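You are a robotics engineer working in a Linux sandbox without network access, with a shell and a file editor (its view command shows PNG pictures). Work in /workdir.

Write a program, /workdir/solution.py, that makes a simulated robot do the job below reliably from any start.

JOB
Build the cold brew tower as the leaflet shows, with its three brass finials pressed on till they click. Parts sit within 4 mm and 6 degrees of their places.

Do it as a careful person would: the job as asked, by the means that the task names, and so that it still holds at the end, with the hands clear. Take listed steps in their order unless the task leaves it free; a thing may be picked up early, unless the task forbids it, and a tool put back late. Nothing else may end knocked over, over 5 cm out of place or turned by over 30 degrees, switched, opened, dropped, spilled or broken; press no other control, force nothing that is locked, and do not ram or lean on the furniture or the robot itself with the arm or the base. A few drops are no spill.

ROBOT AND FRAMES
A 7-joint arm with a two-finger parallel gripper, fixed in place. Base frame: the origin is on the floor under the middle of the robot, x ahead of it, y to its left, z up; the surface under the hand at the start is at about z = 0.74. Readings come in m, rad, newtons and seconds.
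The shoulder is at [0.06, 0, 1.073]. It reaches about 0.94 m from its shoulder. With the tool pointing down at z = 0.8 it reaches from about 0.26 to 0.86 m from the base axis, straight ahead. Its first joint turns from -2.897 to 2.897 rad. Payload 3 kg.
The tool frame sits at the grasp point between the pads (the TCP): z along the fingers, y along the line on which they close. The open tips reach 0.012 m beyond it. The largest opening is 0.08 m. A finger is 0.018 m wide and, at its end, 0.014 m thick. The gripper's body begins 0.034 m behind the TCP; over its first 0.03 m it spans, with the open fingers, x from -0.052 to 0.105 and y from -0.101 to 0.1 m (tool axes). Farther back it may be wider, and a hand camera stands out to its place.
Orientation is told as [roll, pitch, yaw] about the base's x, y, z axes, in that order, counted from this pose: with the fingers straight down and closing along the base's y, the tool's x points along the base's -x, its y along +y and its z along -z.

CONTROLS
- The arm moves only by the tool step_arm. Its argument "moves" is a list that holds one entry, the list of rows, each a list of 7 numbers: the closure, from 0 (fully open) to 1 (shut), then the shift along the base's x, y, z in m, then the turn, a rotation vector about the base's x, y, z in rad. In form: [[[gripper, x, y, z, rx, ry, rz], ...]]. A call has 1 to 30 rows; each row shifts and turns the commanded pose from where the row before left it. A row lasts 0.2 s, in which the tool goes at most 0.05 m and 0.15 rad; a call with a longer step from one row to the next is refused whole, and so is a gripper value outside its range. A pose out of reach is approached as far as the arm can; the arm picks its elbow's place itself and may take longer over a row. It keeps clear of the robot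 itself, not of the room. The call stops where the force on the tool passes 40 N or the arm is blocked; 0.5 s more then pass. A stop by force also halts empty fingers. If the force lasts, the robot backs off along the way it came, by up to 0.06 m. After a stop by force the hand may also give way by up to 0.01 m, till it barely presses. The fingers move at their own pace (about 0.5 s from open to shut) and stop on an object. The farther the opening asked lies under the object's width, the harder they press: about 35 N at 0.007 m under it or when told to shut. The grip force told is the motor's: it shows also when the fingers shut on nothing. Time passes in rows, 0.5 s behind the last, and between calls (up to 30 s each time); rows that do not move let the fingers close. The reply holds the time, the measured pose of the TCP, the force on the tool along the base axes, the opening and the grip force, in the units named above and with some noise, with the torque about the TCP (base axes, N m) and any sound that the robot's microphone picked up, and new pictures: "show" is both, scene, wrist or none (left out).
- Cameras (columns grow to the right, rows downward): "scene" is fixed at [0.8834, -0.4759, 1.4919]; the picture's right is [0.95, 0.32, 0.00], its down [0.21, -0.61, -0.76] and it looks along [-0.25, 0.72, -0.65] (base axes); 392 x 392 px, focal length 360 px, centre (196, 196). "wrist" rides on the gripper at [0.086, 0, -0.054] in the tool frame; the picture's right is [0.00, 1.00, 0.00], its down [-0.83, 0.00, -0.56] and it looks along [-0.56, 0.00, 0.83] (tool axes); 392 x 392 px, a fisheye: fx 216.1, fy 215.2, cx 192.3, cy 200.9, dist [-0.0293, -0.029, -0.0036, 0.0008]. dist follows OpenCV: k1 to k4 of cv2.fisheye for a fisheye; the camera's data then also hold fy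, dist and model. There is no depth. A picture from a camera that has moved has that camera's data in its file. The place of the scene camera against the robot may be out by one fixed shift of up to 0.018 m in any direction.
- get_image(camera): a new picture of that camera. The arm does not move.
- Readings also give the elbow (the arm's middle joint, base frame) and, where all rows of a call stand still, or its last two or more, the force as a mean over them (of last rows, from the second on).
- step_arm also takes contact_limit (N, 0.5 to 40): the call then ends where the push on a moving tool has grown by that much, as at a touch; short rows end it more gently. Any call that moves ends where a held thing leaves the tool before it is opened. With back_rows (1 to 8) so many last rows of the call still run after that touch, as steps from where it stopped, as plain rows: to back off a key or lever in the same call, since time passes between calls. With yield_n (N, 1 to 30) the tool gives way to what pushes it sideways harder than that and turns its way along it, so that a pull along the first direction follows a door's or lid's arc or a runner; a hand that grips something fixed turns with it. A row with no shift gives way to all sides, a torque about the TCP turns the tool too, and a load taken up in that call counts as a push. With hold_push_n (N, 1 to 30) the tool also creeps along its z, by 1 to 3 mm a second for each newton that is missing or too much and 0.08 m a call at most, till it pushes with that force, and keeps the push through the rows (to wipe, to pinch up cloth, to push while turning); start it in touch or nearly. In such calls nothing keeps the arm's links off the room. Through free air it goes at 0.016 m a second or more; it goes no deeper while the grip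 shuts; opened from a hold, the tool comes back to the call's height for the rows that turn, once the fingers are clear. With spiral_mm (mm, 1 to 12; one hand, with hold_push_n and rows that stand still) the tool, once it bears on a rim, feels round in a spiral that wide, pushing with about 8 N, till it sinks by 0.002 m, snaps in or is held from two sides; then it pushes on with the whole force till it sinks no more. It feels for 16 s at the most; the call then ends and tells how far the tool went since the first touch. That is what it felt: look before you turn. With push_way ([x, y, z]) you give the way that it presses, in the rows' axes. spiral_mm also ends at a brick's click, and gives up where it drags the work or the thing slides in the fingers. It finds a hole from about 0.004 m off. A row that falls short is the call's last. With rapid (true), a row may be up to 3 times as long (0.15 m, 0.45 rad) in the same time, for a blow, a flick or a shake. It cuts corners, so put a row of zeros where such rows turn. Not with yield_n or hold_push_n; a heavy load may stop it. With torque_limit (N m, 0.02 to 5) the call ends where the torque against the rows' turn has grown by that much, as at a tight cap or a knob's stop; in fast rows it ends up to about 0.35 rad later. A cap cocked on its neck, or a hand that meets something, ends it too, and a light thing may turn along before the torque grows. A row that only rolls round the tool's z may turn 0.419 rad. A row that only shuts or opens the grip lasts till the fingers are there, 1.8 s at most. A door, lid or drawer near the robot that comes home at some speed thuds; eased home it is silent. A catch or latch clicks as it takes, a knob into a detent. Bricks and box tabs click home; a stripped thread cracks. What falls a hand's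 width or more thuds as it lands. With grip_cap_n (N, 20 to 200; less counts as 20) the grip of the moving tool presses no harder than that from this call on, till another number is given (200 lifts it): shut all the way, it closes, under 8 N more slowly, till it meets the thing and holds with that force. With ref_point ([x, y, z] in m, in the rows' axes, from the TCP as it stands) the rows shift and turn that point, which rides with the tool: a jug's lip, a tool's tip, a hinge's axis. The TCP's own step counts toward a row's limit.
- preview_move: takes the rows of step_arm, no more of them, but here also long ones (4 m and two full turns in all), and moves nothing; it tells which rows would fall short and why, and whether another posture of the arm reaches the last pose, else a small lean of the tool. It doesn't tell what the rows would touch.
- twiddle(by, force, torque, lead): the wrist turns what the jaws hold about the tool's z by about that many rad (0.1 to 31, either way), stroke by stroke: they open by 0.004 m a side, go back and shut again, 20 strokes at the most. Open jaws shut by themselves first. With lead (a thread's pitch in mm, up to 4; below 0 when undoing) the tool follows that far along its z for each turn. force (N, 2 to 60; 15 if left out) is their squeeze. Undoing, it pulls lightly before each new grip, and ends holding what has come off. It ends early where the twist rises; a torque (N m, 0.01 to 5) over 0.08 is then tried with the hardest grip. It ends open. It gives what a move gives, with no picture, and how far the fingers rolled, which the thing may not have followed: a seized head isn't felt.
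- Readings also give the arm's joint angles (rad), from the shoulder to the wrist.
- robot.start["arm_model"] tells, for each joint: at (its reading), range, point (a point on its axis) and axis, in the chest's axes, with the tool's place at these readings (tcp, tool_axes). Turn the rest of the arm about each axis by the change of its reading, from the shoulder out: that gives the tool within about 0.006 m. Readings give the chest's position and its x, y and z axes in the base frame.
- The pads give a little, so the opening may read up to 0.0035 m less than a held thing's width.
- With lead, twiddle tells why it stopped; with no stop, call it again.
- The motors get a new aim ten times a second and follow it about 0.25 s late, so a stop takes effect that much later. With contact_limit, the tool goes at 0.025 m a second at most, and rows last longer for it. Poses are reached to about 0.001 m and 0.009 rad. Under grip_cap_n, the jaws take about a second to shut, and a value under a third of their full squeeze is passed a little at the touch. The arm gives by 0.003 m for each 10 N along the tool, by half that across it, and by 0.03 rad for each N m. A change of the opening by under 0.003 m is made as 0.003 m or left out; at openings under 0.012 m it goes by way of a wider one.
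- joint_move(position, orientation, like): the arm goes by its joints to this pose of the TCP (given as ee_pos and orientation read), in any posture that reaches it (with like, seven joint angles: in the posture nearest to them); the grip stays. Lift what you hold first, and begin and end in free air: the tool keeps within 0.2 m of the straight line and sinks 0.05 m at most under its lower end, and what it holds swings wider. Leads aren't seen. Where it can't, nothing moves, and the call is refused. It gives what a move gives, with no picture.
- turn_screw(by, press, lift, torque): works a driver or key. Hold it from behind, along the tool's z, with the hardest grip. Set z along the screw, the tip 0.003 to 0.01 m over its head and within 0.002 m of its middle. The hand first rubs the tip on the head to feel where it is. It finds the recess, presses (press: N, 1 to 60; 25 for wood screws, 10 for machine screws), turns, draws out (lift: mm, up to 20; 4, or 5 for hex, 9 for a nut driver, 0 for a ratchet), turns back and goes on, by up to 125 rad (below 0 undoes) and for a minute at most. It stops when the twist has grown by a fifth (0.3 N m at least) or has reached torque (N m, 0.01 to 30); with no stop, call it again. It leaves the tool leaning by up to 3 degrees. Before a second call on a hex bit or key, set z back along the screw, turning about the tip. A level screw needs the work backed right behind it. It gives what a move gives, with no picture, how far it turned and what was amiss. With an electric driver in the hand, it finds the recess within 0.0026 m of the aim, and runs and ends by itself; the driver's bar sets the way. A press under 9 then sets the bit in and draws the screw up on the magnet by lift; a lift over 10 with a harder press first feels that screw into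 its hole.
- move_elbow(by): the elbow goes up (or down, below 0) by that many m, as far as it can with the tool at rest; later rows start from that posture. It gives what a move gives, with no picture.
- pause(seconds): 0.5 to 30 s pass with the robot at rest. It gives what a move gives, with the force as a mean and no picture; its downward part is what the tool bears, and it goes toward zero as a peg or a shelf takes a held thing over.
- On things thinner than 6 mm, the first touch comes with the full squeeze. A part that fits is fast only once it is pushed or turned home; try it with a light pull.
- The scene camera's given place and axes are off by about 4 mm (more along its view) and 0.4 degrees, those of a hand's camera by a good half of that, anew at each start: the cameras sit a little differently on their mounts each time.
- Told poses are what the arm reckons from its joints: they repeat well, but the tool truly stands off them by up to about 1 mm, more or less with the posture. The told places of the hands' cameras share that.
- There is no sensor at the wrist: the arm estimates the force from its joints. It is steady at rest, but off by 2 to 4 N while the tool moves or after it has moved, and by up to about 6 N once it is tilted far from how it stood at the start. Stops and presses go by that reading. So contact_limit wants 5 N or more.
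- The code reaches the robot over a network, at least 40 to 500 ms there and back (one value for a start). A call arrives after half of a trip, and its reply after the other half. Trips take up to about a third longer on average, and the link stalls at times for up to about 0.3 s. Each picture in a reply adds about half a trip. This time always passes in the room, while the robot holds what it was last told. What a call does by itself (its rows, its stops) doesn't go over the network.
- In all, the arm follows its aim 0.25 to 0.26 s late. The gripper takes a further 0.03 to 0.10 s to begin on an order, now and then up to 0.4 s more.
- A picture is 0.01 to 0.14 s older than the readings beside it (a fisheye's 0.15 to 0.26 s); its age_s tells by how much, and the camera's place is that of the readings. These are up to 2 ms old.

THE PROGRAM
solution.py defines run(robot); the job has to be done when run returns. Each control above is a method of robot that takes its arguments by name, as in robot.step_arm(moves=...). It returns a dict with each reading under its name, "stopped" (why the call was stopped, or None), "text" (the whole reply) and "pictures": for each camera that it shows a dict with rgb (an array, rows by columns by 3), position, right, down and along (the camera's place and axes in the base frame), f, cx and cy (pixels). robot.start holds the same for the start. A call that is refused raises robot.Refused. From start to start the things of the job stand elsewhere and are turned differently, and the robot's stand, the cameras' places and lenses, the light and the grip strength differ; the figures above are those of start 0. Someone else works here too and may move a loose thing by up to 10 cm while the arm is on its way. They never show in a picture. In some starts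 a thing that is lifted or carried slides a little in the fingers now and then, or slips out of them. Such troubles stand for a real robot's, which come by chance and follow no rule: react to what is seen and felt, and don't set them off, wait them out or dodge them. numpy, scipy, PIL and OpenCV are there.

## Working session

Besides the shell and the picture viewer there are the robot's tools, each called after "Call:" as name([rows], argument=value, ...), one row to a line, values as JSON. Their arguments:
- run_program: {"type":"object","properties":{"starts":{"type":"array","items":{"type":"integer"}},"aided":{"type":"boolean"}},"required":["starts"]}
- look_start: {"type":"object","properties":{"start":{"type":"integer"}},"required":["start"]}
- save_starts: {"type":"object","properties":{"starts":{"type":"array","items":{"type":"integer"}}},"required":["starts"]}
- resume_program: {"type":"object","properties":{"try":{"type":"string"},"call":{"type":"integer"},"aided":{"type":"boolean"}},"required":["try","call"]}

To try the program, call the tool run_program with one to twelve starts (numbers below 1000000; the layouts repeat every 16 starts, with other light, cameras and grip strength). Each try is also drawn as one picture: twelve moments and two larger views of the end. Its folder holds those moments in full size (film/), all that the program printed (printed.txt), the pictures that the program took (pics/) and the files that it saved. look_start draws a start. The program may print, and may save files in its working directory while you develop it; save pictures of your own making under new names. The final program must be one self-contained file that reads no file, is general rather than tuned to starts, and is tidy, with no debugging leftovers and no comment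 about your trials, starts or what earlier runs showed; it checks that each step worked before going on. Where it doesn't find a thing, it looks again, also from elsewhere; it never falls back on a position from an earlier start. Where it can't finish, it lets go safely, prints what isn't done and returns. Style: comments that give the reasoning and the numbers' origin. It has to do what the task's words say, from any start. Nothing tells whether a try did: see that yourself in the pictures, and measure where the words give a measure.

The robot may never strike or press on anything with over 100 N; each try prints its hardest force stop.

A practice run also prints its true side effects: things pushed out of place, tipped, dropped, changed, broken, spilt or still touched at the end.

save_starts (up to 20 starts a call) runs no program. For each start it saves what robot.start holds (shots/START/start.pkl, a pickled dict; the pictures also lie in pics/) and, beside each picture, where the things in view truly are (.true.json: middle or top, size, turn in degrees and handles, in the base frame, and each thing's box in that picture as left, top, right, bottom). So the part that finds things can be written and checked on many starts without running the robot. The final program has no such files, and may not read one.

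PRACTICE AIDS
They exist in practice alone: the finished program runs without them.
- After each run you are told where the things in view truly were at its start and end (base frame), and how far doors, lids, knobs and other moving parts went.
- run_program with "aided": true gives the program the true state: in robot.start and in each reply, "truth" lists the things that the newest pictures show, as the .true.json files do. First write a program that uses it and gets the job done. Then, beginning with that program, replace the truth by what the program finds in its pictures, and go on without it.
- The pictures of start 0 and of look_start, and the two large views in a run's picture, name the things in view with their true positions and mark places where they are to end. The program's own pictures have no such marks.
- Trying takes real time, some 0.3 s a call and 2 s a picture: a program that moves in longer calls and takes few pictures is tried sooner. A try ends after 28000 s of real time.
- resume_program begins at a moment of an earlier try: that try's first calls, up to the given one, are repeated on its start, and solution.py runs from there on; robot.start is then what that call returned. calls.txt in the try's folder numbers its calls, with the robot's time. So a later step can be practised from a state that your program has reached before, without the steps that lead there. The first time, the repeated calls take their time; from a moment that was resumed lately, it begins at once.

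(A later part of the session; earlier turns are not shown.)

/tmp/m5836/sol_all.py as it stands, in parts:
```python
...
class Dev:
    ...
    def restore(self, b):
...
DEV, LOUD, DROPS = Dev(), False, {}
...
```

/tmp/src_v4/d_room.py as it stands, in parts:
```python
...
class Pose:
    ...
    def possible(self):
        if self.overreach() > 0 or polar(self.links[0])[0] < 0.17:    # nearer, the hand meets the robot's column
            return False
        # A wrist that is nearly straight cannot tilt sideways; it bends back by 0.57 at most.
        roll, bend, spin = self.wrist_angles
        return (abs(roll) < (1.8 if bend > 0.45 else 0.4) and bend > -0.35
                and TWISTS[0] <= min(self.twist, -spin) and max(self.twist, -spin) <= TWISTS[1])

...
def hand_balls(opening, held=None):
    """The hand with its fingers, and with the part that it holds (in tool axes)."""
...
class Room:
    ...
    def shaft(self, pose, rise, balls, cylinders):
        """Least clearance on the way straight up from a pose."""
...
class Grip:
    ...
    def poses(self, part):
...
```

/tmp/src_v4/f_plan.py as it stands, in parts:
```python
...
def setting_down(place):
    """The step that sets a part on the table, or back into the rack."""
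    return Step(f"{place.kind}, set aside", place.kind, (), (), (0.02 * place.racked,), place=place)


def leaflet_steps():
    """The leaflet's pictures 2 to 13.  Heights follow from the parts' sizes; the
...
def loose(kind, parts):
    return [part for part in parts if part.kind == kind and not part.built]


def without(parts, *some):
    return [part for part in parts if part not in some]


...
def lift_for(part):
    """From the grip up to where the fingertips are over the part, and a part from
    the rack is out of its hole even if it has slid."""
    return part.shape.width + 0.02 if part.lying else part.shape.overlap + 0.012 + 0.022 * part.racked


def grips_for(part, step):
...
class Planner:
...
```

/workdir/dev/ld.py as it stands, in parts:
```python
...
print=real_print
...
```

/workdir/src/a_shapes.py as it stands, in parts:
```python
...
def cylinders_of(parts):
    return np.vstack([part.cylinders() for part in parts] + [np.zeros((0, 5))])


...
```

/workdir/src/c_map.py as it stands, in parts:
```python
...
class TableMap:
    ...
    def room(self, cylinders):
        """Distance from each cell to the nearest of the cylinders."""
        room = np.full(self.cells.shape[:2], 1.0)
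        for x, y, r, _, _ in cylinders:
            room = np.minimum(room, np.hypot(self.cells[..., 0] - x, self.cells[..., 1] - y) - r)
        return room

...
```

Call:
run_program(starts=[48,49,50,51,52,53,54,55,56,57,58,59])

```text
start 48: the program ran to its end; ended at 1033 s after 486 calls; force stops 0; side effects: none; picture: runs/029_start48/film.png
truly, at the start (base frame, m): round tower base middle [0.605, 0.228, 0.753], turned -60.0 degrees; long walnut post middle [0.5, 0.581, 0.829], turned -7.0 degrees; short beech post middle [0.518, 0.528, 0.825], turned -7.0 degrees; long walnut post middle [0.55, 0.574, 0.829], turned -7.0 degrees; short beech post middle [0.568, 0.522, 0.825], turned -7.0 degrees; long walnut post middle [0.599, 0.568, 0.829], turned -7.0 degrees; short beech post middle [0.617, 0.515, 0.825], turned -7.0 degrees; three-armed shelf middle [0.415, 0.35, 0.746], turned -26.0 degrees; three-armed shelf middle [0.219, 0.493, 0.746], turned 26.0 degrees; cork coaster middle [0.483, 0.075, 0.748], turned 148.0 degrees; straight glass carafe middle [0.815, 0.062, 0.776], turned 33.0 degrees; white drip lid middle [0.61, -0.087, 0.748], turned 27.0 degrees; short grounds glass middle [0.697, -0.054, 0.768], turned -24.0 degrees; stemmed steel filter middle [0.941, 0.036, 0.78], turned -149.0 degrees; red shower lid middle [0.75, 0.127, 0.748], turned 10.0 degrees; tall water glass middle [0.815, -0.056, 0.777], turned 59.0 degrees
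truly, at the end (base frame, m): round tower base middle [0.605, 0.228, 0.753], turned -60.0 degrees; long walnut post middle [0.605, 0.16, 0.831], turned -43.0 degrees; short beech post middle [0.605, 0.16, 0.959], turned -39.0 degrees; long walnut post middle [0.546, 0.261, 0.831], turned -8.0 degrees; short beech post middle [0.546, 0.261, 0.959], turned -15.0 degrees; long walnut post middle [0.664, 0.263, 0.831], turned -10.0 degrees; short beech post middle [0.664, 0.262, 0.959], turned -16.0 degrees; three-armed shelf middle [0.619, 0.237, 0.892], turned -59.0 degrees; three-armed shelf middle [0.619, 0.237, 1.004], turned -60.0 degrees; cork coaster middle [0.605, 0.229, 0.77], turned 171.0 degrees; straight glass carafe middle [0.605, 0.228, 0.81], turned 31.0 degrees; white drip lid middle [0.605, 0.228, 0.848], turned 68.0 degrees; short grounds glass middle [0.605, 0.228, 0.906], turned 3.0 degrees; stemmed steel filter middle [0.604, 0.228, 0.923], turned -140.0 degrees; red shower lid middle [0.605, 0.228, 0.936], turned -97.0 degrees; tall water glass middle [0.604, 0.228, 1.027], turned 86.0 degrees
  168 SLID blue lid hand [-0.802  0.659  0.232] [62, 62, 59, 74]
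  173 SLID blue lid touch [-0.331  0.348 -0.074] [50, 68, 49, 70]
The tower is built.
built 21 clicks 3

start 49: the program ran to its end; ended at 1457 s after 559 calls; force stops 0; side effects: none; picture: runs/029_start49/film.png
truly, at the start (base frame, m): round tower base middle [0.546, 0.288, 0.753], turned -135.0 degrees; long walnut post middle [0.368, 0.665, 0.829], turned -7.0 degrees; short beech post middle [0.387, 0.612, 0.825], turned -7.0 degrees; long walnut post middle [0.418, 0.659, 0.829], turned -7.0 degrees; short beech post middle [0.436, 0.606, 0.825], turned -7.0 degrees; long walnut post middle [0.467, 0.652, 0.829], turned -7.0 degrees; short beech post middle [0.486, 0.6, 0.825], turned -7.0 degrees; three-armed shelf middle [0.308, 0.355, 0.746], turned -22.0 degrees; three-armed shelf middle [0.127, 0.516, 0.746], turned 93.0 degrees; cork coaster middle [0.42, 0.11, 0.748], turned -54.0 degrees; straight glass carafe middle [0.437, 0.204, 0.776], turned -40.0 degrees; white drip lid middle [0.739, -0.136, 0.748], turned -124.0 degrees; short grounds glass middle [0.536, 0.046, 0.768], turned 60.0 degrees; stemmed steel filter middle [0.787, 0.171, 0.78], turned 58.0 degrees; red shower lid middle [0.682, 0.018, 0.748], turned -52.0 degrees; tall water glass middle [0.706, 0.408, 0.777], turned -105.0 degrees
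truly, at the end (base frame, m): round tower base middle [0.546, 0.288, 0.753], turned -135.0 degrees; long walnut post middle [0.48, 0.27, 0.831], turned -40.0 degrees; short beech post middle [0.481, 0.27, 0.959], turned -36.0 degrees; long walnut post middle [0.563, 0.353, 0.831], turned -3.0 degrees; short beech post middle [0.563, 0.354, 0.959], turned -10.0 degrees; long walnut post middle [0.593, 0.239, 0.831], turned -11.0 degrees; short beech post middle [0.593, 0.239, 0.959], turned -18.0 degrees; three-armed shelf middle [0.55, 0.304, 0.892], turned -15.0 degrees; three-armed shelf middle [0.53, 0.283, 1.004], turned 105.0 degrees; cork coaster middle [0.546, 0.288, 0.77], turned 76.0 degrees; straight glass carafe middle [0.547, 0.287, 0.81], turned 8.0 degrees; white drip lid middle [0.547, 0.288, 0.848], turned -35.0 degrees; short grounds glass middle [0.546, 0.287, 0.906], turned 85.0 degrees; stemmed steel filter middle [0.546, 0.288, 0.923], turned 75.0 degrees; red shower lid middle [0.546, 0.287, 0.936], turned -23.0 degrees; tall water glass middle [0.546, 0.287, 1.027], turned -107.0 degrees
   58   !! outline water glass [0.12  0.891 0.74 ] 0.21
   58   !! outline carafe [0.436 0.204 0.74 ] 0.59
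  198   !! None {'out of reach, approached as far as the arm can': "row 1 (row 1: the arm would meet the robot
walnut post 1: out of reach, approached as far as the arm can
  259   !! joint_move refused
  299 again close water glass [0.704 0.409 0.778] lean 0.00 yaw -0.00 sup 0.65
 1105 again close shelf [0.172 0.576 0.746] lean 0.00 yaw 1.09 sup 0.89
The tower is built.
built 21 clicks 3

start 50: the program ran to its end; ended at 1216 s after 494 calls; force stops 0; side effects: none; picture: runs/029_start50/film.png
truly, at the start (base frame, m): round tower base middle [0.519, 0.288, 0.753], turned -54.0 degrees; long walnut post middle [0.538, 0.714, 0.829], turned -63.0 degrees; short beech post middle [0.505, 0.67, 0.825], turned -63.0 degrees; long walnut post middle [0.56, 0.67, 0.829], turned -63.0 degrees; short beech post middle [0.527, 0.625, 0.825], turned -63.0 degrees; long walnut post middle [0.583, 0.625, 0.829], turned -63.0 degrees; short beech post middle [0.55, 0.58, 0.825], turned -63.0 degrees; three-armed shelf middle [0.34, 0.452, 0.746], turned -51.0 degrees; three-armed shelf middle [0.153, 0.63, 0.746], turned 90.0 degrees; cork coaster middle [0.617, 0.089, 0.748], turned -31.0 degrees; straight glass carafe middle [0.743, 0.229, 0.776], turned 93.0 degrees; white drip lid middle [0.725, -0.008, 0.748], turned -163.0 degrees; short grounds glass middle [0.536, 0.045, 0.768], turned -50.0 degrees; stemmed steel filter middle [0.591, -0.047, 0.78], turned -123.0 degrees; red shower lid middle [0.442, 0.095, 0.748], turned -20.0 degrees; tall water glass middle [0.887, 0.202, 0.777], turned -87.0 degrees
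truly, at the end (base frame, m): round tower base middle [0.519, 0.288, 0.753], turned -54.0 degrees; long walnut post middle [0.525, 0.22, 0.831], turned -95.0 degrees; short beech post middle [0.525, 0.22, 0.959], turned -94.0 degrees; long walnut post middle [0.457, 0.316, 0.831], turned -98.0 degrees; short beech post middle [0.457, 0.316, 0.959], turned -98.0 degrees; long walnut post middle [0.574, 0.327, 0.831], turned -101.0 degrees; short beech post middle [0.575, 0.328, 0.959], turned -101.0 degrees; three-armed shelf middle [0.532, 0.298, 1.004], turned -55.0 degrees; three-armed shelf middle [0.504, 0.295, 0.892], turned 65.0 degrees; cork coaster middle [0.519, 0.287, 0.77], turned 27.0 degrees; straight glass carafe middle [0.519, 0.287, 0.81], turned 112.0 degrees; short grounds glass middle [0.519, 0.288, 0.906], turned -43.0 degrees; stemmed steel filter middle [0.519, 0.289, 0.923], turned -86.0 degrees; red shower lid middle [0.519, 0.288, 0.936], turned -1.0 degrees; tall water glass middle [0.518, 0.287, 1.027], turned -69.0 degrees; brass valve needle middle [0.518, 0.288, 1.047], turned -78.0 degrees
  591 again close grounds glass [0.617 0.054 0.768] lean 0.00 yaw -0.00 sup 0.75
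The tower is built.
built 21 clicks 3

start 51: the program ran to its end; ended at 959 s after 457 calls; force stops 0; side effects: none; picture: runs/029_start51/film.png
truly, at the start (base frame, m): round tower base middle [0.575, 0.424, 0.753], turned 51.0 degrees; long walnut post middle [0.34, 0.65, 0.829], turned -23.0 degrees; short beech post middle [0.343, 0.594, 0.825], turned -23.0 degrees; long walnut post middle [0.386, 0.63, 0.829], turned -23.0 degrees; short beech post middle [0.389, 0.575, 0.825], turned -23.0 degrees; long walnut post middle [0.432, 0.611, 0.829], turned -23.0 degrees; short beech post middle [0.435, 0.555, 0.825], turned -23.0 degrees; three-armed shelf middle [0.31, 0.388, 0.746], turned 49.0 degrees; three-armed shelf middle [0.128, 0.513, 0.746], turned -13.0 degrees; cork coaster middle [0.651, -0.117, 0.748], turned -78.0 degrees; straight glass carafe middle [0.665, 0.0, 0.776], turned -168.0 degrees; white drip lid middle [0.537, 0.036, 0.748], turned -150.0 degrees; short grounds glass middle [0.686, 0.092, 0.768], turned -45.0 degrees; stemmed steel filter middle [0.61, 0.116, 0.78], turned 12.0 degrees; red shower lid middle [0.355, 0.202, 0.748], turned -132.0 degrees; tall water glass middle [0.729, 0.167, 0.777], turned 69.0 degrees
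truly, at the end (base frame, m): round tower base middle [0.575, 0.424, 0.753], turned 51.0 degrees; long walnut post middle [0.564, 0.356, 0.831], turned -54.0 degrees; short beech post middle [0.564, 0.357, 0.959], turned -53.0 degrees; long walnut post middle [0.522, 0.466, 0.831], turned 9.0 degrees; short beech post middle [0.521, 0.466, 0.959], turned 2.0 degrees; long walnut post middle [0.638, 0.448, 0.831], turned -4.0 degrees; short beech post middle [0.638, 0.448, 0.959], turned -1.0 degrees; three-armed shelf middle [0.561, 0.435, 1.004], turned 51.0 degrees; three-armed shelf middle [0.591, 0.43, 0.892], turned -69.0 degrees; cork coaster middle [0.574, 0.424, 0.77], turned -14.0 degrees; straight glass carafe middle [0.574, 0.423, 0.81], turned -145.0 degrees; white drip lid middle [0.573, 0.423, 0.848], turned -122.0 degrees; short grounds glass middle [0.575, 0.423, 0.906], turned -24.0 degrees; stemmed steel filter middle [0.574, 0.423, 0.923], turned 40.0 degrees; red shower lid middle [0.575, 0.424, 0.936], turned -128.0 degrees; tall water glass middle [0.575, 0.424, 1.027], turned 84.0 degrees
   51   !! outline water glass [0.73  0.166 0.741] 0.41
The tower is built.
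built 21 clicks 3

start 52: the program ran to its end; ended at 1316 s after 498 calls; force stops 0; side effects: none; picture: runs/029_start52/film.png
truly, at the start (base frame, m): round tower base middle [0.47, 0.373, 0.753], turned -131.0 degrees; long walnut post middle [0.366, 0.75, 0.829], turned -13.0 degrees; short beech post middle [0.379, 0.696, 0.825], turned -13.0 degrees; long walnut post middle [0.415, 0.739, 0.829], turned -13.0 degrees; short beech post middle [0.427, 0.684, 0.825], turned -13.0 degrees; long walnut post middle [0.463, 0.727, 0.829], turned -13.0 degrees; short beech post middle [0.476, 0.673, 0.825], turned -13.0 degrees; three-armed shelf middle [0.272, 0.495, 0.746], turned -2.0 degrees; three-armed shelf middle [0.133, 0.664, 0.746], turned 77.0 degrees; cork coaster middle [0.661, 0.091, 0.748], turned 8.0 degrees; straight glass carafe middle [0.608, 0.513, 0.776], turned -131.0 degrees; white drip lid middle [0.455, 0.059, 0.748], turned 11.0 degrees; short grounds glass middle [0.517, 0.195, 0.768], turned 8.0 degrees; stemmed steel filter middle [0.607, 0.286, 0.78], turned 140.0 degrees; red shower lid middle [0.562, 0.023, 0.748], turned 174.0 degrees; tall water glass middle [0.58, 0.618, 0.777], turned 153.0 degrees
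truly, at the end (base frame, m): round tower base middle [0.47, 0.373, 0.753], turned -131.0 degrees; long walnut post middle [0.521, 0.328, 0.831], turned -16.0 degrees; short beech post middle [0.52, 0.329, 0.959], turned -9.0 degrees; long walnut post middle [0.405, 0.352, 0.831], turned -29.0 degrees; short beech post middle [0.406, 0.352, 0.959], turned -26.0 degrees; three-armed shelf middle [0.473, 0.39, 0.892], turned -12.0 degrees; three-armed shelf middle [0.454, 0.369, 1.004], turned 109.0 degrees; cork coaster middle [0.471, 0.373, 0.77], turned 80.0 degrees; straight glass carafe middle [0.471, 0.372, 0.81], turned -104.0 degrees; white drip lid middle [0.471, 0.373, 0.848], turned -107.0 degrees; short grounds glass middle [0.47, 0.374, 0.906], turned 27.0 degrees; stemmed steel filter middle [0.47, 0.373, 0.923], turned 154.0 degrees; red shower lid middle [0.47, 0.374, 0.936], turned -147.0 degrees; tall water glass middle [0.471, 0.375, 1.027], turned -165.0 degrees; brass valve needle middle [0.47, 0.375, 1.047], turned -29.0 degrees; blue water lid middle [0.47, 0.374, 1.067], turned 144.0 degrees
  464   !! stopped in row 4: the held thing left the tool; the commanded pose is now the measured one {} [ 0.9
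lower shelf: the shelf slipped out of the fingers
  483 again close shelf [0.273 0.48  0.746] lean 0.00 yaw 1.54 sup 0.88
  837   !! stopped in row 4: the held thing left the tool; the commanded pose is now the measured one {} [ 1.3
upper shelf: the shelf slipped out of the fingers
  855 again close shelf [0.151 0.66  0.747] lean 0.00 yaw 0.81 sup 0.90
  934 SLID finial hand [-0.001 -0.765 -1.032] [11, 11, 12, 7]
  946 SLID finial touch [0.001 0.066 1.032] [11, 7, 8, 3]
 1042   !! stopped in row 14: the held thing left the tool; the commanded pose is now the measured one {'heard
finial 3: the finial slipped out of the fingers
 1058 again close finial [0.291 0.264 0.752] lean 0.00 yaw -0.00 sup 0.79
blue lid: the blue lid slipped out of the fingers
The tower is built.
built 21 clicks 3

start 53: the program ran to its end; ended at 1062 s after 483 calls; force stops 0; side effects: none; picture: runs/029_start53/film.png
truly, at the start (base frame, m): round tower base middle [0.368, 0.438, 0.753], turned -45.0 degrees; long walnut post middle [0.265, 0.773, 0.829], turned -25.0 degrees; short beech post middle [0.266, 0.717, 0.825], turned -25.0 degrees; long walnut post middle [0.31, 0.751, 0.829], turned -25.0 degrees; short beech post middle [0.311, 0.696, 0.825], turned -25.0 degrees; long walnut post middle [0.355, 0.73, 0.829], turned -25.0 degrees; short beech post middle [0.357, 0.674, 0.825], turned -25.0 degrees; three-armed shelf middle [0.183, 0.596, 0.746], turned -48.0 degrees; three-armed shelf middle [0.028, 0.785, 0.746], turned 24.0 degrees; cork coaster middle [0.662, 0.22, 0.748], turned -155.0 degrees; straight glass carafe middle [0.434, 0.193, 0.776], turned 148.0 degrees; white drip lid middle [0.469, 0.068, 0.748], turned 34.0 degrees; short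 grounds glass middle [0.709, 0.088, 0.768], turned -139.0 degrees; stemmed steel filter middle [0.475, 0.356, 0.78], turned 142.0 degrees; red shower lid middle [0.576, 0.122, 0.748], turned -130.0 degrees; tall water glass middle [0.49, 0.534, 0.777], turned 104.0 degrees
truly, at the end (base frame, m): round tower base middle [0.368, 0.438, 0.753], turned -45.0 degrees; long walnut post middle [0.385, 0.372, 0.831], turned -51.0 degrees; short beech post middle [0.302, 0.456, 0.959], turned -48.0 degrees; long walnut post middle [0.302, 0.456, 0.831], turned -65.0 degrees; short beech post middle [0.416, 0.487, 0.959], turned -82.0 degrees; long walnut post middle [0.416, 0.486, 0.831], turned -89.0 degrees; short beech post middle [0.385, 0.372, 0.959], turned -43.0 degrees; three-armed shelf middle [0.38, 0.451, 0.892], turned -45.0 degrees; three-armed shelf middle [0.352, 0.443, 1.004], turned 75.0 degrees; cork coaster middle [0.368, 0.439, 0.77], turned -128.0 degrees; straight glass carafe middle [0.368, 0.438, 0.81], turned 168.0 degrees; white drip lid middle [0.367, 0.438, 0.848], turned -121.0 degrees; short grounds glass middle [0.368, 0.439, 0.906], turned -92.0 degrees; stemmed steel filter middle [0.368, 0.438, 0.923], turned 77.0 degrees; red shower lid middle [0.369, 0.439, 0.936], turned -59.0 degrees; tall water glass middle [0.368, 0.438, 1.027], turned 108.0 degrees
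  442 SLID white lid hand [0.259 0.831 1.892] [19, 19, 60, 59]
  778 SLID shelf hand [-1.183  0.456  4.375] [5, 5, 59, 118]
  813 SLID finial hand [-0.027  0.177 12.451] [2, 2, 4, 0]
 1042 SLID blue lid hand [-2.572  1.     3.233] [24, 24, 47, 53]
The tower is built.
built 21 clicks 3

start 54: the program ran to its end; ended at 1355 s after 518 calls; force stops 0; side effects: none; picture: runs/029_start54/film.png
truly, at the start (base frame, m): round tower base middle [0.509, 0.368, 0.753], turned -45.0 degrees; long walnut post middle [0.445, 0.761, 0.829], turned -73.0 degrees; short beech post middle [0.404, 0.723, 0.825], turned -73.0 degrees; long walnut post middle [0.459, 0.713, 0.829], turned -73.0 degrees; short beech post middle [0.419, 0.675, 0.825], turned -73.0 degrees; long walnut post middle [0.474, 0.665, 0.829], turned -73.0 degrees; short beech post middle [0.433, 0.627, 0.825], turned -73.0 degrees; three-armed shelf middle [0.331, 0.489, 0.746], turned -44.0 degrees; three-armed shelf middle [0.2, 0.639, 0.746], turned -17.0 degrees; cork coaster middle [0.687, 0.392, 0.748], turned 67.0 degrees; straight glass carafe middle [0.701, 0.234, 0.776], turned 151.0 degrees; white drip lid middle [0.668, 0.158, 0.748], turned 141.0 degrees; short grounds glass middle [0.773, 0.325, 0.768], turned 60.0 degrees; stemmed steel filter middle [0.578, 0.039, 0.78], turned 95.0 degrees; red shower lid middle [0.808, 0.028, 0.748], turned 79.0 degrees; tall water glass middle [0.555, 0.184, 0.777], turned -75.0 degrees
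truly, at the end (base frame, m): round tower base middle [0.509, 0.368, 0.753], turned -45.0 degrees; long walnut post middle [0.527, 0.302, 0.831], turned -104.0 degrees; short beech post middle [0.527, 0.302, 0.959], turned -105.0 degrees; long walnut post middle [0.443, 0.385, 0.831], turned -89.0 degrees; short beech post middle [0.443, 0.385, 0.959], turned -97.0 degrees; long walnut post middle [0.557, 0.416, 0.831], turned -104.0 degrees; short beech post middle [0.557, 0.416, 0.959], turned -92.0 degrees; three-armed shelf middle [0.521, 0.38, 1.004], turned -45.0 degrees; three-armed shelf middle [0.522, 0.379, 0.892], turned -45.0 degrees; cork coaster middle [0.509, 0.367, 0.77], turned 62.0 degrees; straight glass carafe middle [0.509, 0.367, 0.81], turned 178.0 degrees; white drip lid middle [0.509, 0.367, 0.848], turned 170.0 degrees; short grounds glass middle [0.51, 0.367, 0.906], turned 75.0 degrees; stemmed steel filter middle [0.509, 0.367, 0.923], turned 131.0 degrees; red shower lid middle [0.509, 0.367, 0.936], turned 130.0 degrees; tall water glass middle [0.51, 0.367, 1.027], turned -77.0 degrees
  198 SLID walnut post hand [ 0.113 -0.85   0.961] [6, 6, 8, 4]
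  339 again close red lid [ 0.766 -0.026  0.747] lean 0.00 yaw -0.00 sup 0.86
  892   !! stopped in row 4: the held thing left the tool; the commanded pose is now the measured one {} [ 0.9
upper shelf: the shelf slipped out of the fingers
  910 again close shelf [0.32  0.475 0.746] lean 0.00 yaw 0.81 sup 0.85
 1111 SLID finial hand [ 0.128 -0.664  0.621] [7, 7, 8, 2]
 1276   !! stopped in row 5: the held thing left the tool; the commanded pose is now the measured one {} [ 0.2
blue lid: the blue lid slipped out of the fingers
 1294 again close blue lid [0.85  0.139 0.747] lean 0.00 yaw -0.00 sup 0.86
The tower is built.
built 21 clicks 3

start 55: the program ran to its end; ended at 1327 s after 513 calls; force stops 0; side effects: none; picture: runs/029_start55/film.png
truly, at the start (base frame, m): round tower base middle [0.523, 0.316, 0.753], turned -45.0 degrees; long walnut post middle [0.551, 0.702, 0.829], turned -64.0 degrees; short beech post middle [0.517, 0.657, 0.825], turned -64.0 degrees; long walnut post middle [0.573, 0.657, 0.829], turned -64.0 degrees; short beech post middle [0.539, 0.612, 0.825], turned -64.0 degrees; long walnut post middle [0.595, 0.612, 0.829], turned -64.0 degrees; short beech post middle [0.561, 0.567, 0.825], turned -64.0 degrees; three-armed shelf middle [0.343, 0.408, 0.746], turned -142.0 degrees; three-armed shelf middle [0.201, 0.56, 0.746], turned 15.0 degrees; cork coaster middle [0.389, 0.238, 0.748], turned -23.0 degrees; straight glass carafe middle [0.593, -0.079, 0.776], turned 58.0 degrees; white drip lid middle [0.616, 0.164, 0.748], turned 173.0 degrees; short grounds glass middle [0.867, 0.08, 0.768], turned -23.0 degrees; stemmed steel filter middle [0.708, 0.107, 0.78], turned -122.0 degrees; red shower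 lid middle [0.704, -0.132, 0.748], turned -46.0 degrees; tall water glass middle [0.627, 0.029, 0.777], turned 176.0 degrees
truly, at the end (base frame, m): round tower base middle [0.523, 0.316, 0.753], turned -45.0 degrees; long walnut post middle [0.541, 0.25, 0.831], turned -31.0 degrees; short beech post middle [0.541, 0.25, 0.959], turned -92.0 degrees; long walnut post middle [0.458, 0.333, 0.831], turned -96.0 degrees; short beech post middle [0.458, 0.333, 0.959], turned -96.0 degrees; long walnut post middle [0.571, 0.364, 0.831], turned -98.0 degrees; short beech post middle [0.571, 0.364, 0.959], turned -96.0 degrees; three-armed shelf middle [0.528, 0.299, 0.892], turned -165.0 degrees; three-armed shelf middle [0.536, 0.328, 1.004], turned -45.0 degrees; cork coaster middle [0.524, 0.315, 0.77], turned -11.0 degrees; straight glass carafe middle [0.524, 0.315, 0.81], turned 83.0 degrees; short grounds glass middle [0.524, 0.316, 0.906], turned 6.0 degrees; stemmed steel filter middle [0.523, 0.315, 0.923], turned -97.0 degrees; red shower lid middle [0.524, 0.316, 0.936], turned 0.0 degrees; tall water glass middle [0.524, 0.315, 1.027], turned -12.0 degrees; brass valve needle middle [0.523, 0.315, 1.047], turned -75.0 degrees
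  690 SLID red lid touch [-0.221  0.242  4.077] [-1, 0, 58, 54]
 1074   !! stopped in row 6: the held thing left the tool; the commanded pose is now the measured one {} [ 0.0
water glass: the water glass slipped out of the fingers
 1092 again close water glass [ 0.625 -0.076  0.769] lean 1.57 yaw -1.59 sup 0.49
 1134 SLID water glass hand [ 0.771 -0.663  1.105] [56, 56, 152, 149, 147]
 1275 again close blue lid [0.779 0.076 0.748] lean 0.00 yaw -0.00 sup 0.78
The tower is built.
built 21 clicks 3

start 56: the program ran to its end; ended at 1055 s after 482 calls; force stops 0; side effects: none; picture: runs/029_start56/film.png
truly, at the start (base frame, m): round tower base middle [0.656, 0.293, 0.753], turned 49.0 degrees; long walnut post middle [0.483, 0.6, 0.829], turned -27.0 degrees; short beech post middle [0.482, 0.544, 0.825], turned -27.0 degrees; long walnut post middle [0.527, 0.577, 0.829], turned -27.0 degrees; short beech post middle [0.527, 0.522, 0.825], turned -27.0 degrees; long walnut post middle [0.572, 0.555, 0.829], turned -27.0 degrees; short beech post middle [0.571, 0.499, 0.825], turned -27.0 degrees; three-armed shelf middle [0.381, 0.314, 0.746], turned -14.0 degrees; three-armed shelf middle [0.171, 0.446, 0.746], turned 65.0 degrees; cork coaster middle [0.596, 0.136, 0.748], turned -61.0 degrees; straight glass carafe middle [0.673, 0.071, 0.776], turned -69.0 degrees; white drip lid middle [0.712, 0.0, 0.748], turned 43.0 degrees; short grounds glass middle [0.781, -0.099, 0.768], turned 18.0 degrees; stemmed steel filter middle [0.59, 0.008, 0.78], turned 93.0 degrees; red shower lid middle [0.638, -0.081, 0.748], turned -32.0 degrees; tall water glass middle [0.778, 0.171, 0.777], turned -79.0 degrees
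truly, at the end (base frame, m): round tower base middle [0.656, 0.293, 0.753], turned 49.0 degrees; long walnut post middle [0.643, 0.226, 0.831], turned -60.0 degrees; short beech post middle [0.643, 0.226, 0.959], turned -58.0 degrees; long walnut post middle [0.605, 0.338, 0.831], turned -6.0 degrees; short beech post middle [0.605, 0.338, 0.959], turned -14.0 degrees; long walnut post middle [0.721, 0.315, 0.831], turned -9.0 degrees; short beech post middle [0.721, 0.316, 0.959], turned -16.0 degrees; three-armed shelf middle [0.672, 0.299, 0.892], turned -71.0 degrees; three-armed shelf middle [0.643, 0.305, 1.004], turned 49.0 degrees; cork coaster middle [0.657, 0.294, 0.77], turned -45.0 degrees; straight glass carafe middle [0.657, 0.293, 0.81], turned -55.0 degrees; white drip lid middle [0.657, 0.294, 0.848], turned 84.0 degrees; short grounds glass middle [0.656, 0.294, 0.906], turned 52.0 degrees; stemmed steel filter middle [0.657, 0.294, 0.923], turned 119.0 degrees; red shower lid middle [0.657, 0.294, 0.936], turned 2.0 degrees; tall water glass middle [0.656, 0.293, 1.027], turned -63.0 degrees
  132 again close water glass [0.859 0.136 0.778] lean 0.00 yaw -0.00 sup 0.70
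The tower is built.
built 21 clicks 3

start 57: the program ran to its end; ended at 1129 s after 508 calls; force stops 0; side effects: none; picture: runs/029_start57/film.png
truly, at the start (base frame, m): round tower base middle [0.648, 0.294, 0.753], turned -46.0 degrees; long walnut post middle [0.503, 0.686, 0.829], turned -49.0 degrees; short beech post middle [0.482, 0.634, 0.825], turned -49.0 degrees; long walnut post middle [0.536, 0.649, 0.829], turned -49.0 degrees; short beech post middle [0.515, 0.597, 0.825], turned -49.0 degrees; long walnut post middle [0.569, 0.611, 0.829], turned -49.0 degrees; short beech post middle [0.548, 0.559, 0.825], turned -49.0 degrees; three-armed shelf middle [0.452, 0.424, 0.746], turned -29.0 degrees; three-armed shelf middle [0.326, 0.603, 0.746], turned 46.0 degrees; cork coaster middle [0.706, 0.105, 0.748], turned -52.0 degrees; straight glass carafe middle [0.804, 0.122, 0.776], turned 74.0 degrees; white drip lid middle [0.521, 0.185, 0.748], turned -110.0 degrees; short grounds glass middle [0.769, 0.012, 0.768], turned -68.0 degrees; stemmed steel filter middle [0.85, 0.226, 0.78], turned -71.0 degrees; red shower lid middle [0.81, -0.101, 0.748], turned -107.0 degrees; tall water glass middle [0.906, 0.001, 0.777], turned 18.0 degrees
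truly, at the end (base frame, m): round tower base middle [0.648, 0.294, 0.753], turned -46.0 degrees; long walnut post middle [0.665, 0.228, 0.831], turned -83.0 degrees; short beech post middle [0.697, 0.342, 0.959], turned -51.0 degrees; long walnut post middle [0.582, 0.313, 0.831], turned -101.0 degrees; short beech post middle [0.664, 0.228, 0.959], turned -80.0 degrees; long walnut post middle [0.697, 0.341, 0.831], turned -100.0 degrees; short beech post middle [0.582, 0.313, 0.959], turned -107.0 degrees; three-armed shelf middle [0.661, 0.306, 0.892], turned -46.0 degrees; three-armed shelf middle [0.631, 0.299, 1.004], turned 74.0 degrees; cork coaster middle [0.649, 0.295, 0.77], turned -5.0 degrees; straight glass carafe middle [0.65, 0.294, 0.81], turned 111.0 degrees; short grounds glass middle [0.649, 0.293, 0.906], turned -42.0 degrees; stemmed steel filter middle [0.649, 0.293, 0.923], turned -81.0 degrees; red shower lid middle [0.649, 0.294, 0.936], turned -74.0 degrees; tall water glass middle [0.648, 0.294, 1.027], turned 44.0 degrees; brass valve needle middle [0.648, 0.294, 1.047], turned -69.0 degrees
  286 SLID walnut post touch [0.342 0.15  1.186] [3, 3, 11, 8]
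  569 SLID red lid hand [-0.156  0.393  2.147] [24, 24, 63, 51]
  609   !! stopped in row 5: the held thing left the tool; the commanded pose is now the measured one {'heard'
beech post 1: the beech post slipped out of the fingers
  620 again close beech post [0.608 0.501 0.801] lean 0.00 yaw -0.00 sup 0.82
  765   !! stopped in row 1: the held thing left the tool; the commanded pose is now the measured one {} [ 1.0
upper shelf: the shelf slipped out of the fingers
  781 again close shelf [0.34  0.594 0.746] lean 0.00 yaw 0.29 sup 0.87
  938   !! stopped in row 6: the held thing left the tool; the commanded pose is now the measured one {} [ 0.1
finial 3: the finial slipped out of the fingers
  950 again close finial [0.617 0.094 0.752] lean 0.00 yaw -0.00 sup 0.79
The tower is built.
built 21 clicks 3

start 58: the program ran to its end; ended at 1120 s after 494 calls; force stops 0; side effects: none; picture: runs/029_start58/film.png
truly, at the start (base frame, m): round tower base middle [0.522, 0.32, 0.753], turned -43.0 degrees; long walnut post middle [0.556, 0.676, 0.829], turned -69.0 degrees; short beech post middle [0.519, 0.635, 0.825], turned -69.0 degrees; long walnut post middle [0.574, 0.629, 0.829], turned -69.0 degrees; short beech post middle [0.537, 0.588, 0.825], turned -69.0 degrees; long walnut post middle [0.592, 0.583, 0.829], turned -69.0 degrees; short beech post middle [0.555, 0.541, 0.825], turned -69.0 degrees; three-armed shelf middle [0.346, 0.423, 0.746], turned -36.0 degrees; three-armed shelf middle [0.127, 0.53, 0.746], turned 123.0 degrees; cork coaster middle [0.557, -0.054, 0.748], turned -173.0 degrees; straight glass carafe middle [0.639, 0.185, 0.776], turned -37.0 degrees; white drip lid middle [0.368, 0.144, 0.748], turned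 -76.0 degrees; short grounds glass middle [0.479, 0.131, 0.768], turned -115.0 degrees; stemmed steel filter middle [0.638, -0.008, 0.78], turned 34.0 degrees; red shower lid middle [0.767, 0.222, 0.748], turned -113.0 degrees; tall water glass middle [0.688, 0.075, 0.777], turned 141.0 degrees
truly, at the end (base frame, m): round tower base middle [0.522, 0.32, 0.753], turned -43.0 degrees; long walnut post middle [0.541, 0.255, 0.831], turned -105.0 degrees; short beech post middle [0.569, 0.369, 0.959], turned -91.0 degrees; long walnut post middle [0.456, 0.336, 0.831], turned -89.0 degrees; short beech post middle [0.541, 0.255, 0.959], turned -92.0 degrees; long walnut post middle [0.568, 0.369, 0.831], turned -101.0 degrees; short beech post middle [0.456, 0.335, 0.959], turned -96.0 degrees; three-armed shelf middle [0.534, 0.332, 0.892], turned -43.0 degrees; three-armed shelf middle [0.505, 0.323, 1.004], turned 76.0 degrees; cork coaster middle [0.522, 0.32, 0.77], turned -119.0 degrees; straight glass carafe middle [0.523, 0.321, 0.81], turned 83.0 degrees; short grounds glass middle [0.522, 0.319, 0.906], turned -98.0 degrees; stemmed steel filter middle [0.522, 0.32, 0.923], turned 65.0 degrees; red shower lid middle [0.522, 0.32, 0.936], turned -96.0 degrees; tall water glass middle [0.522, 0.319, 1.027], turned 169.0 degrees; brass valve needle middle [0.522, 0.319, 1.047], turned -81.0 degrees
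  308 SLID coaster hand [-1.003  0.451 -1.504] [27, 27, 85, 86]
  524   !! stopped in row 11: the held thing left the tool; the commanded pose is now the measured one {'heard
filter: the filter slipped out of the fingers
  538 again close filter [0.588 0.224 0.78 ] lean 0.00 yaw -0.00 sup 0.73
 1048 SLID needle hand [-0.003  0.208 12.541] [0, 0, 2, 0]
 1099 SLID blue lid hand [-0.067  0.526  5.855] [-15, -15, 76, 72]
The tower is built.
built 21 clicks 3

start 59: the program ran to its end; ended at 554 s after 196 calls; force stops 0; side effects: none; picture: runs/029_start59/film.png
truly, at the start (base frame, m): round tower base middle [0.574, 0.276, 0.753], turned -49.0 degrees; long walnut post middle [0.453, 0.641, 0.829], turned -52.0 degrees; short beech post middle [0.429, 0.59, 0.825], turned -52.0 degrees; long walnut post middle [0.484, 0.601, 0.829], turned -52.0 degrees; short beech post middle [0.46, 0.551, 0.825], turned -52.0 degrees; long walnut post middle [0.515, 0.562, 0.829], turned -52.0 degrees; short beech post middle [0.491, 0.512, 0.825], turned -52.0 degrees; three-armed shelf middle [0.629, 0.68, 0.746], turned -9.0 degrees; three-armed shelf middle [0.315, 0.435, 0.746], turned 129.0 degrees; cork coaster middle [0.721, -0.061, 0.748], turned -39.0 degrees; straight glass carafe middle [0.944, -0.031, 0.776], turned 25.0 degrees; white drip lid middle [0.775, -0.155, 0.748], turned -121.0 degrees; short grounds glass middle [0.848, 0.105, 0.768], turned -135.0 degrees; stemmed steel filter middle [0.782, 0.039, 0.78], turned -86.0 degrees; red shower lid middle [0.864, -0.126, 0.748], turned 165.0 degrees; tall water glass middle [0.767, 0.192, 0.777], turned 106.0 degrees
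truly, at the end (base frame, m): round tower base middle [0.574, 0.276, 0.753], turned -49.0 degrees; long walnut post middle [0.626, 0.32, 0.831], turned -111.0 degrees; short beech post middle [0.429, 0.59, 0.825], turned -52.0 degrees; long walnut post middle [0.51, 0.298, 0.831], turned -103.0 degrees; short beech post middle [0.46, 0.551, 0.825], turned -52.0 degrees; long walnut post middle [0.587, 0.209, 0.831], turned -81.0 degrees; short beech post middle [0.491, 0.512, 0.825], turned -52.0 degrees; three-armed shelf middle [0.629, 0.68, 0.746], turned -9.0 degrees; three-armed shelf middle [0.315, 0.435, 0.746], turned 129.0 degrees; cork coaster middle [0.575, 0.276, 0.77], turned 9.0 degrees; straight glass carafe middle [0.944, -0.031, 0.776], turned 25.0 degrees; white drip lid middle [0.775, -0.155, 0.748], turned -121.0 degrees; short grounds glass middle [0.848, 0.105, 0.768], turned -135.0 degrees; stemmed steel filter middle [0.782, 0.039, 0.78], turned -86.0 degrees; red shower lid middle [0.864, -0.126, 0.748], turned 165.0 degrees; tall water glass middle [0.374, 0.315, 0.778], turned 136.0 degrees
  311 SLID finial hand [ 0.03   0.365 -1.234] [4, 4, 7, 2]
carafe: no room for a grip on the carafe
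carafe: no room for a grip on the carafe
carafe: no room for a grip on the carafe
carafe: no room for a grip on the carafe
carafe: no room for a grip on the carafe
carafe: no room for a grip on the carafe
Not done: the carafe is not in place; still to be placed: carafe, white lid, lower shelf, grounds glass, filter, red lid, beech post 1, beech post 2, beech post 3, upper shelf, finial 1, finial 2, finial 3, water glass, needle, blue lid
built 5 clicks 0
```

```bash
cd /workdir && rm -rf /tmp/src_v4 && cp -r src /tmp/src_v4 && cp -r src /workdir/dev/src_v4_backup && grep -E "found|===|plan|PRINT" runs/029_start59/notes.txt | cut -c1-150 | head -60
```

```text
   60 found shelf [0.625 0.662 0.74 ] 0.99
   60 found shelf [0.329 0.446 0.74 ] 0.99
   60 found red lid [ 0.863 -0.126  0.74 ] 1.0
   60 found blue lid [0.733 0.406 0.74 ] 1.0
   60 found coaster [ 0.719 -0.06   0.74 ] 0.96
   60 found white lid [ 0.775 -0.156  0.74 ] 1.0
   60 found grounds glass [0.847 0.106 0.74 ] 1.39
   60 found water glass [0.765 0.192 0.74 ] 1.58
   60 found filter [0.781 0.04  0.74 ] 0.99
   60 found finial [0.603 0.012 0.74 ] 0.98
   60 found finial [0.669 0.074 0.74 ] 0.96
   60 found finial [0.411 0.216 0.74 ] 0.95
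   60 found carafe [ 0.945 -0.032  0.74 ] 0.99
  118 === walnut post 1 (call 30)
  118 === park blue lid [0.273 0.636 0.748] 0.0
  118 plan blue lid r 0.79 twist 0.00 pitch 0.00 lower 0.00
  161 === park water glass [0.373 0.316 0.777] 0.0
  161 plan water glass r 0.73 twist 0.00 pitch 0.00 lower 0.00
  211 === park finial [0.573 0.096 0.752] 0.0
  211 plan finial r 0.41 twist 0.52 pitch 0.00 lower 0.00
  247 === park finial [0.693 0.036 0.752] 0.0
  247 plan finial r 0.61 twist 0.00 pitch 0.00 lower 0.00
  282 === park finial [0.193 0.476 0.752] 0.0
  282 plan finial r 0.54 twist 0.00 pitch 0.00 lower 0.00
  322 plan walnut post r 0.75 twist 0.52 pitch 0.00 lower 0.00
  376 === walnut post 2 (call 134)
  376 plan walnut post r 0.74 twist 0.52 pitch 0.00 lower 0.00
  423 === walnut post 3 (call 152)
  423 plan walnut post r 0.72 twist 0.00 pitch 0.00 lower 0.00
  470 === coaster (call 171)
  470 plan coaster r 0.66 twist 0.00 pitch 0.00 lower 0.00
  524 === carafe (call 194)
PRINT carafe: no room for a grip on the carafe
PRINT carafe: no room for a grip on the carafe
PRINT carafe: no room for a grip on the carafe
PRINT carafe: no room for a grip on the carafe
PRINT carafe: no room for a grip on the carafe
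PRINT carafe: no room for a grip on the carafe
PRINT Not done: the carafe is not in place; still to be placed: carafe, white lid, lower shelf, grounds glass, filter, red lid, beech post 1, beech po
```

View /workdir/runs/029_start59/film.png

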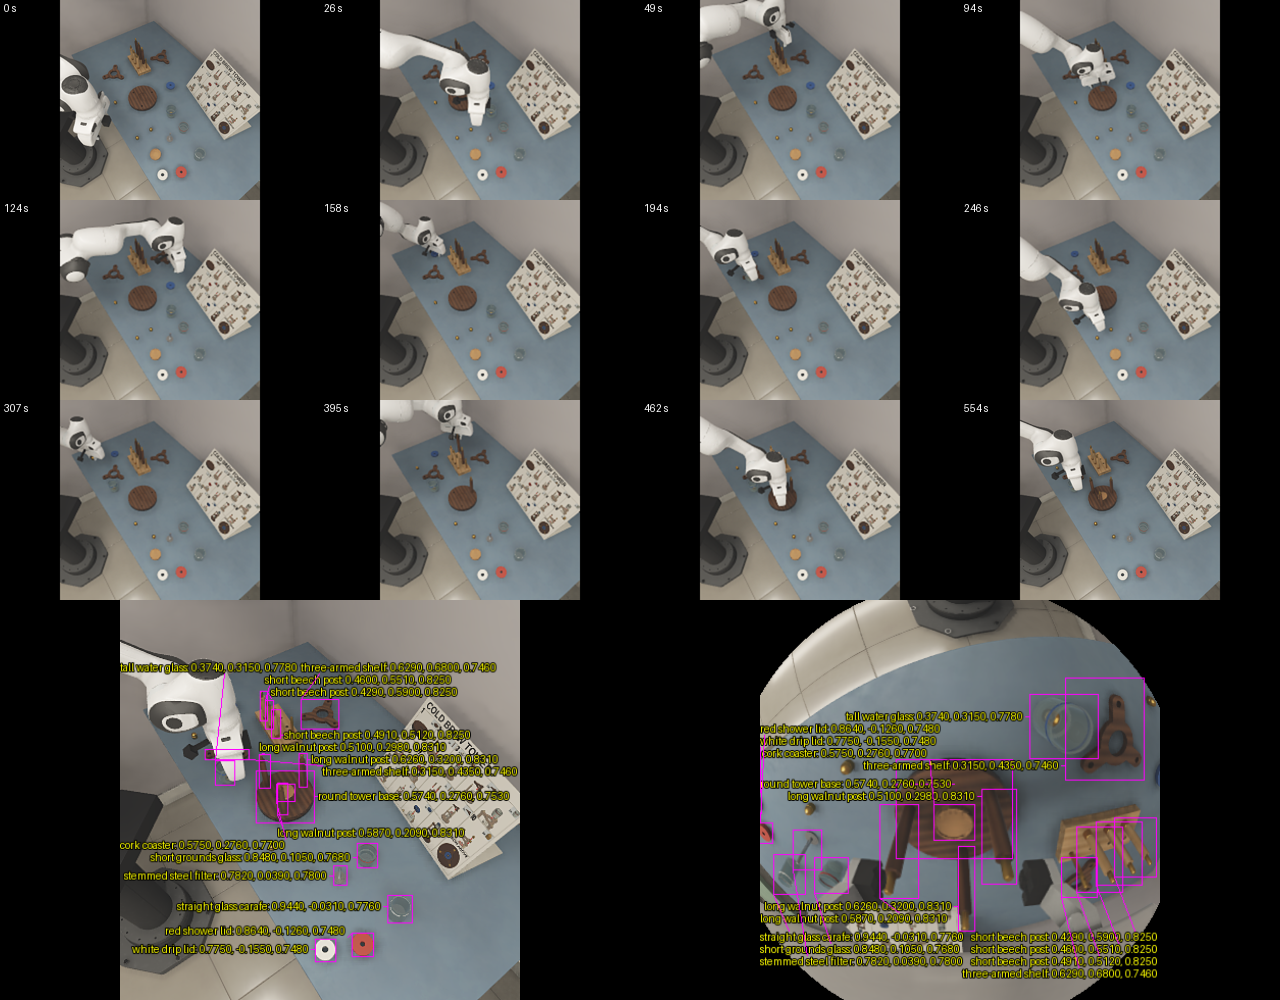

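```bash
cd /workdir/dev && cat t5.py ld.py && cat > t13.py <<'EOF'
import sys,pickle,numpy as np
from ld import *
import ld
def world(run,name):
    S.RESUME=(run,name)
    class B: pass
    b=B(); b.arm=B()
    S.DEV.restore(b); return b
if __name__=='__main__':
    b=world('029_start59','walnut post 1')
    P=S.Planner(b.room,S.leaflet_steps())
    car=S.loose('carafe',b.parts)[0]
    now=S.cylinders_of(S.without(b.parts,car))
    for g in S.grips_for(car,S.setting_down(car)):
        out=[]
        for pose in g.poses(car):
            if pose.possible():
                out.append((round(pose.twist,2),round(b.room.shaft(pose,S.lift_for(car),S.hand_balls(g.opening),now),4),round(b.room.shaft(pose,S.lift_for(car),S.hand_balls(g.opening),now[:0]),4)))
        print(round(g.pitch,2),out)
EOF
python3 t13.py
```

```text
"""t5.py a b : dry-run the planner and the routes on saved layouts"""
from ld import *
import time
class FakeRobot: Refused=KeyError; start={'opening':.08,'ee_pos':[.15,.48,1.07],'orientation':[0,0,0]}
def world(d):
    B=Builder(FakeRobot); B.room=Room.__new__(Room); B.room.caution=0
    if os.path.exists(d+'/world.pkl'):
        P,c,i,l=pickle.load(open(d+'/world.pkl','rb')); B.parts=[Part(*p) for p in P]
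        B.room.cells=c.astype(float); B.room.inland=i; B.room.leaflet=Part('leaflet',*l)
    else:
        S.RESUME=(d.split('/')[-1],'walnut post 1'); DEV.restore(B)
    for p in B.parts: p.racked=bool(not p.built and p.at[2]>TABLE+.003)
    B.tower={'base':B.parts[0]}; B.parts[0].built=True; B.planner=Planner(B.room,B.steps); return B
WORLDS=sorted(glob.glob('/workdir/runs/02[456]_start*'))+['/workdir/runs/023_start34','/workdir/runs/023_start32','/workdir/runs/023_start33','/workdir/runs/023_start35']
if __name__=='__main__':
  for d in WORLDS[int(sys.argv[1]):int(sys.argv[2])]:
    B=world(d); P=B.planner; t0=time.time(); out=[]
    for _ in range(10):
        c=P.clearing(B.parts,B.tower,B.parked)
        if c is None: break
        p,st=c; spot=st.place; _,g,pose=P.plan([p],B.parts,st,spot); out.append('PARK %s r%.2f p%.0f ->r%.2f'%(p.kind,polar(p.at)[0],np.degrees(g.pitch),polar(spot.at)[0])); B.parts.remove(p); B.parts.append(spot); B.parked.append(spot)
    t1=time.time()
    for st in B.steps:
        seat=st.seat(B.tower); pl=P.plan(loose(st.kind,B.parts),B.parts,st,seat)
        if pl is None: out.append('NONE '+st.name); p=loose(st.kind,B.parts)[0]
        else:
            p,g,pose=pl; c=B.room.shaft(pose,lift_for(p),hand_balls(g.opening),cylinders_of(B.besides(p)))
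            if abs(g.pitch)>.2 or c<.008 or g.arm: out.append('%s r%.2f p%.0f t%.1f c%.0f%s'%(st.name,polar(p.at)[0],np.degrees(g.pitch),pose.twist,c*1e3,' A' if g.arm else ''))
        B.parts.remove(p); B.parts.append(seat); B.tower[st.name]=seat
    print(int(d[-2:])%16,'t %.0f %.0f'%(t1-t0,time.time()-t1),'; '.join(out))
import sys,glob,json,os,pickle; sys.path.insert(0,'/workdir'); sys.path.insert(0,'/workdir/dev')
import numpy as np, cv2
from mont import mont
np.set_printoptions(suppress=True,precision=2,linewidth=170)
src=''.join(open(f).read() for f in sorted(glob.glob('/workdir/src/*.py')))
src+=open('/workdir/dev/devlog.py').read(); os.makedirs('/tmp/m%d'%os.getpid(),exist_ok=True); open('/tmp/m%d/sol_all.py'%os.getpid(),'w').write(src); sys.path.insert(0,'/tmp/m%d'%os.getpid())
from sol_all import *
import sol_all as S
print=real_print
CT=np.array([0.086,0,-0.054]); CA=np.array([[0,1,0],[-.8266,0,-.5628],[-.5628,0,.8266]])
def loadreply(path,opening=0.08):
    c=json.load(open(path.replace('.png','.json'))); c['rgb']=cv2.imread(path)[...,::-1].copy()
    cam='wrist' if 'wrist' in path else 'scene'
    R=np.array([c['right'],c['down'],c['along']]).T@CA; u,_,vt=np.linalg.svd(R); R=u@vt
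    return {'pictures':{cam:c},'ee_pos':np.array(c['position'])-R@CT,'orientation':Rotation.from_matrix(R@FINGERS_DOWN).as_euler('xyz'),'opening':opening}
def loadview(path,mount=np.zeros(7),opening=0.08):
    return View(loadreply(path,opening),'wrist' if 'wrist' in path else 'scene',mount)
def overlay(view,parts,others=(),scale=3,box=None,mask=False,gain=1.0):
    im=(view.rgb[...,::-1]*gain).clip(0,255)
    if mask: im=im*(0.6+0.4*view.free[...,None])
    im=cv2.resize(im.astype(np.uint8),None,fx=scale,fy=scale,interpolation=cv2.INTER_CUBIC); U=[]
    for k,p in enumerate(parts):
        pts,_=visible_outline(view,p,[o for o in others if o is not p]); uv=view.project(p.point(pts)); U.append(uv)
        for q in uv: cv2.circle(im,(int((q[0]+.5)*scale*8-4),int((q[1]+.5)*scale*8-4)),5,[(0,255,0),(0,255,255),(255,0,255)][k%3],-1,cv2.LINE_AA,3)
    if box:
        uv=np.vstack(U); m=np.clip((uv.min(0)+uv.max(0))/2 if len(uv) else np.array([196,196]),box/2,392-box/2); a=((m-box/2)*scale).astype(int); im=im[a[1]:a[1]+int(box*scale),a[0]:a[0]+int(box*scale)]
    return im
NAMES={'round tower base':'base','long walnut post':'walnut post','short beech post':'beech post','three-armed shelf':'shelf','cork coaster':'coaster','straight glass carafe':'carafe','white drip lid':'white lid','short grounds glass':'grounds glass','stemmed steel filter':'filter','red shower lid':'red lid','tall water glass':'water glass'}
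0.0 []
0.17 []
-0.17 []
0.31 []
-0.31 []
0.45 []
-0.45 []
0.59 []
-0.59 []
0.73 [(np.float64(3.14), np.float64(0.0028), np.float64(0.0498))]
-0.73 [(np.float64(0.0), np.float64(0.0028), np.float64(0.0104))]
```

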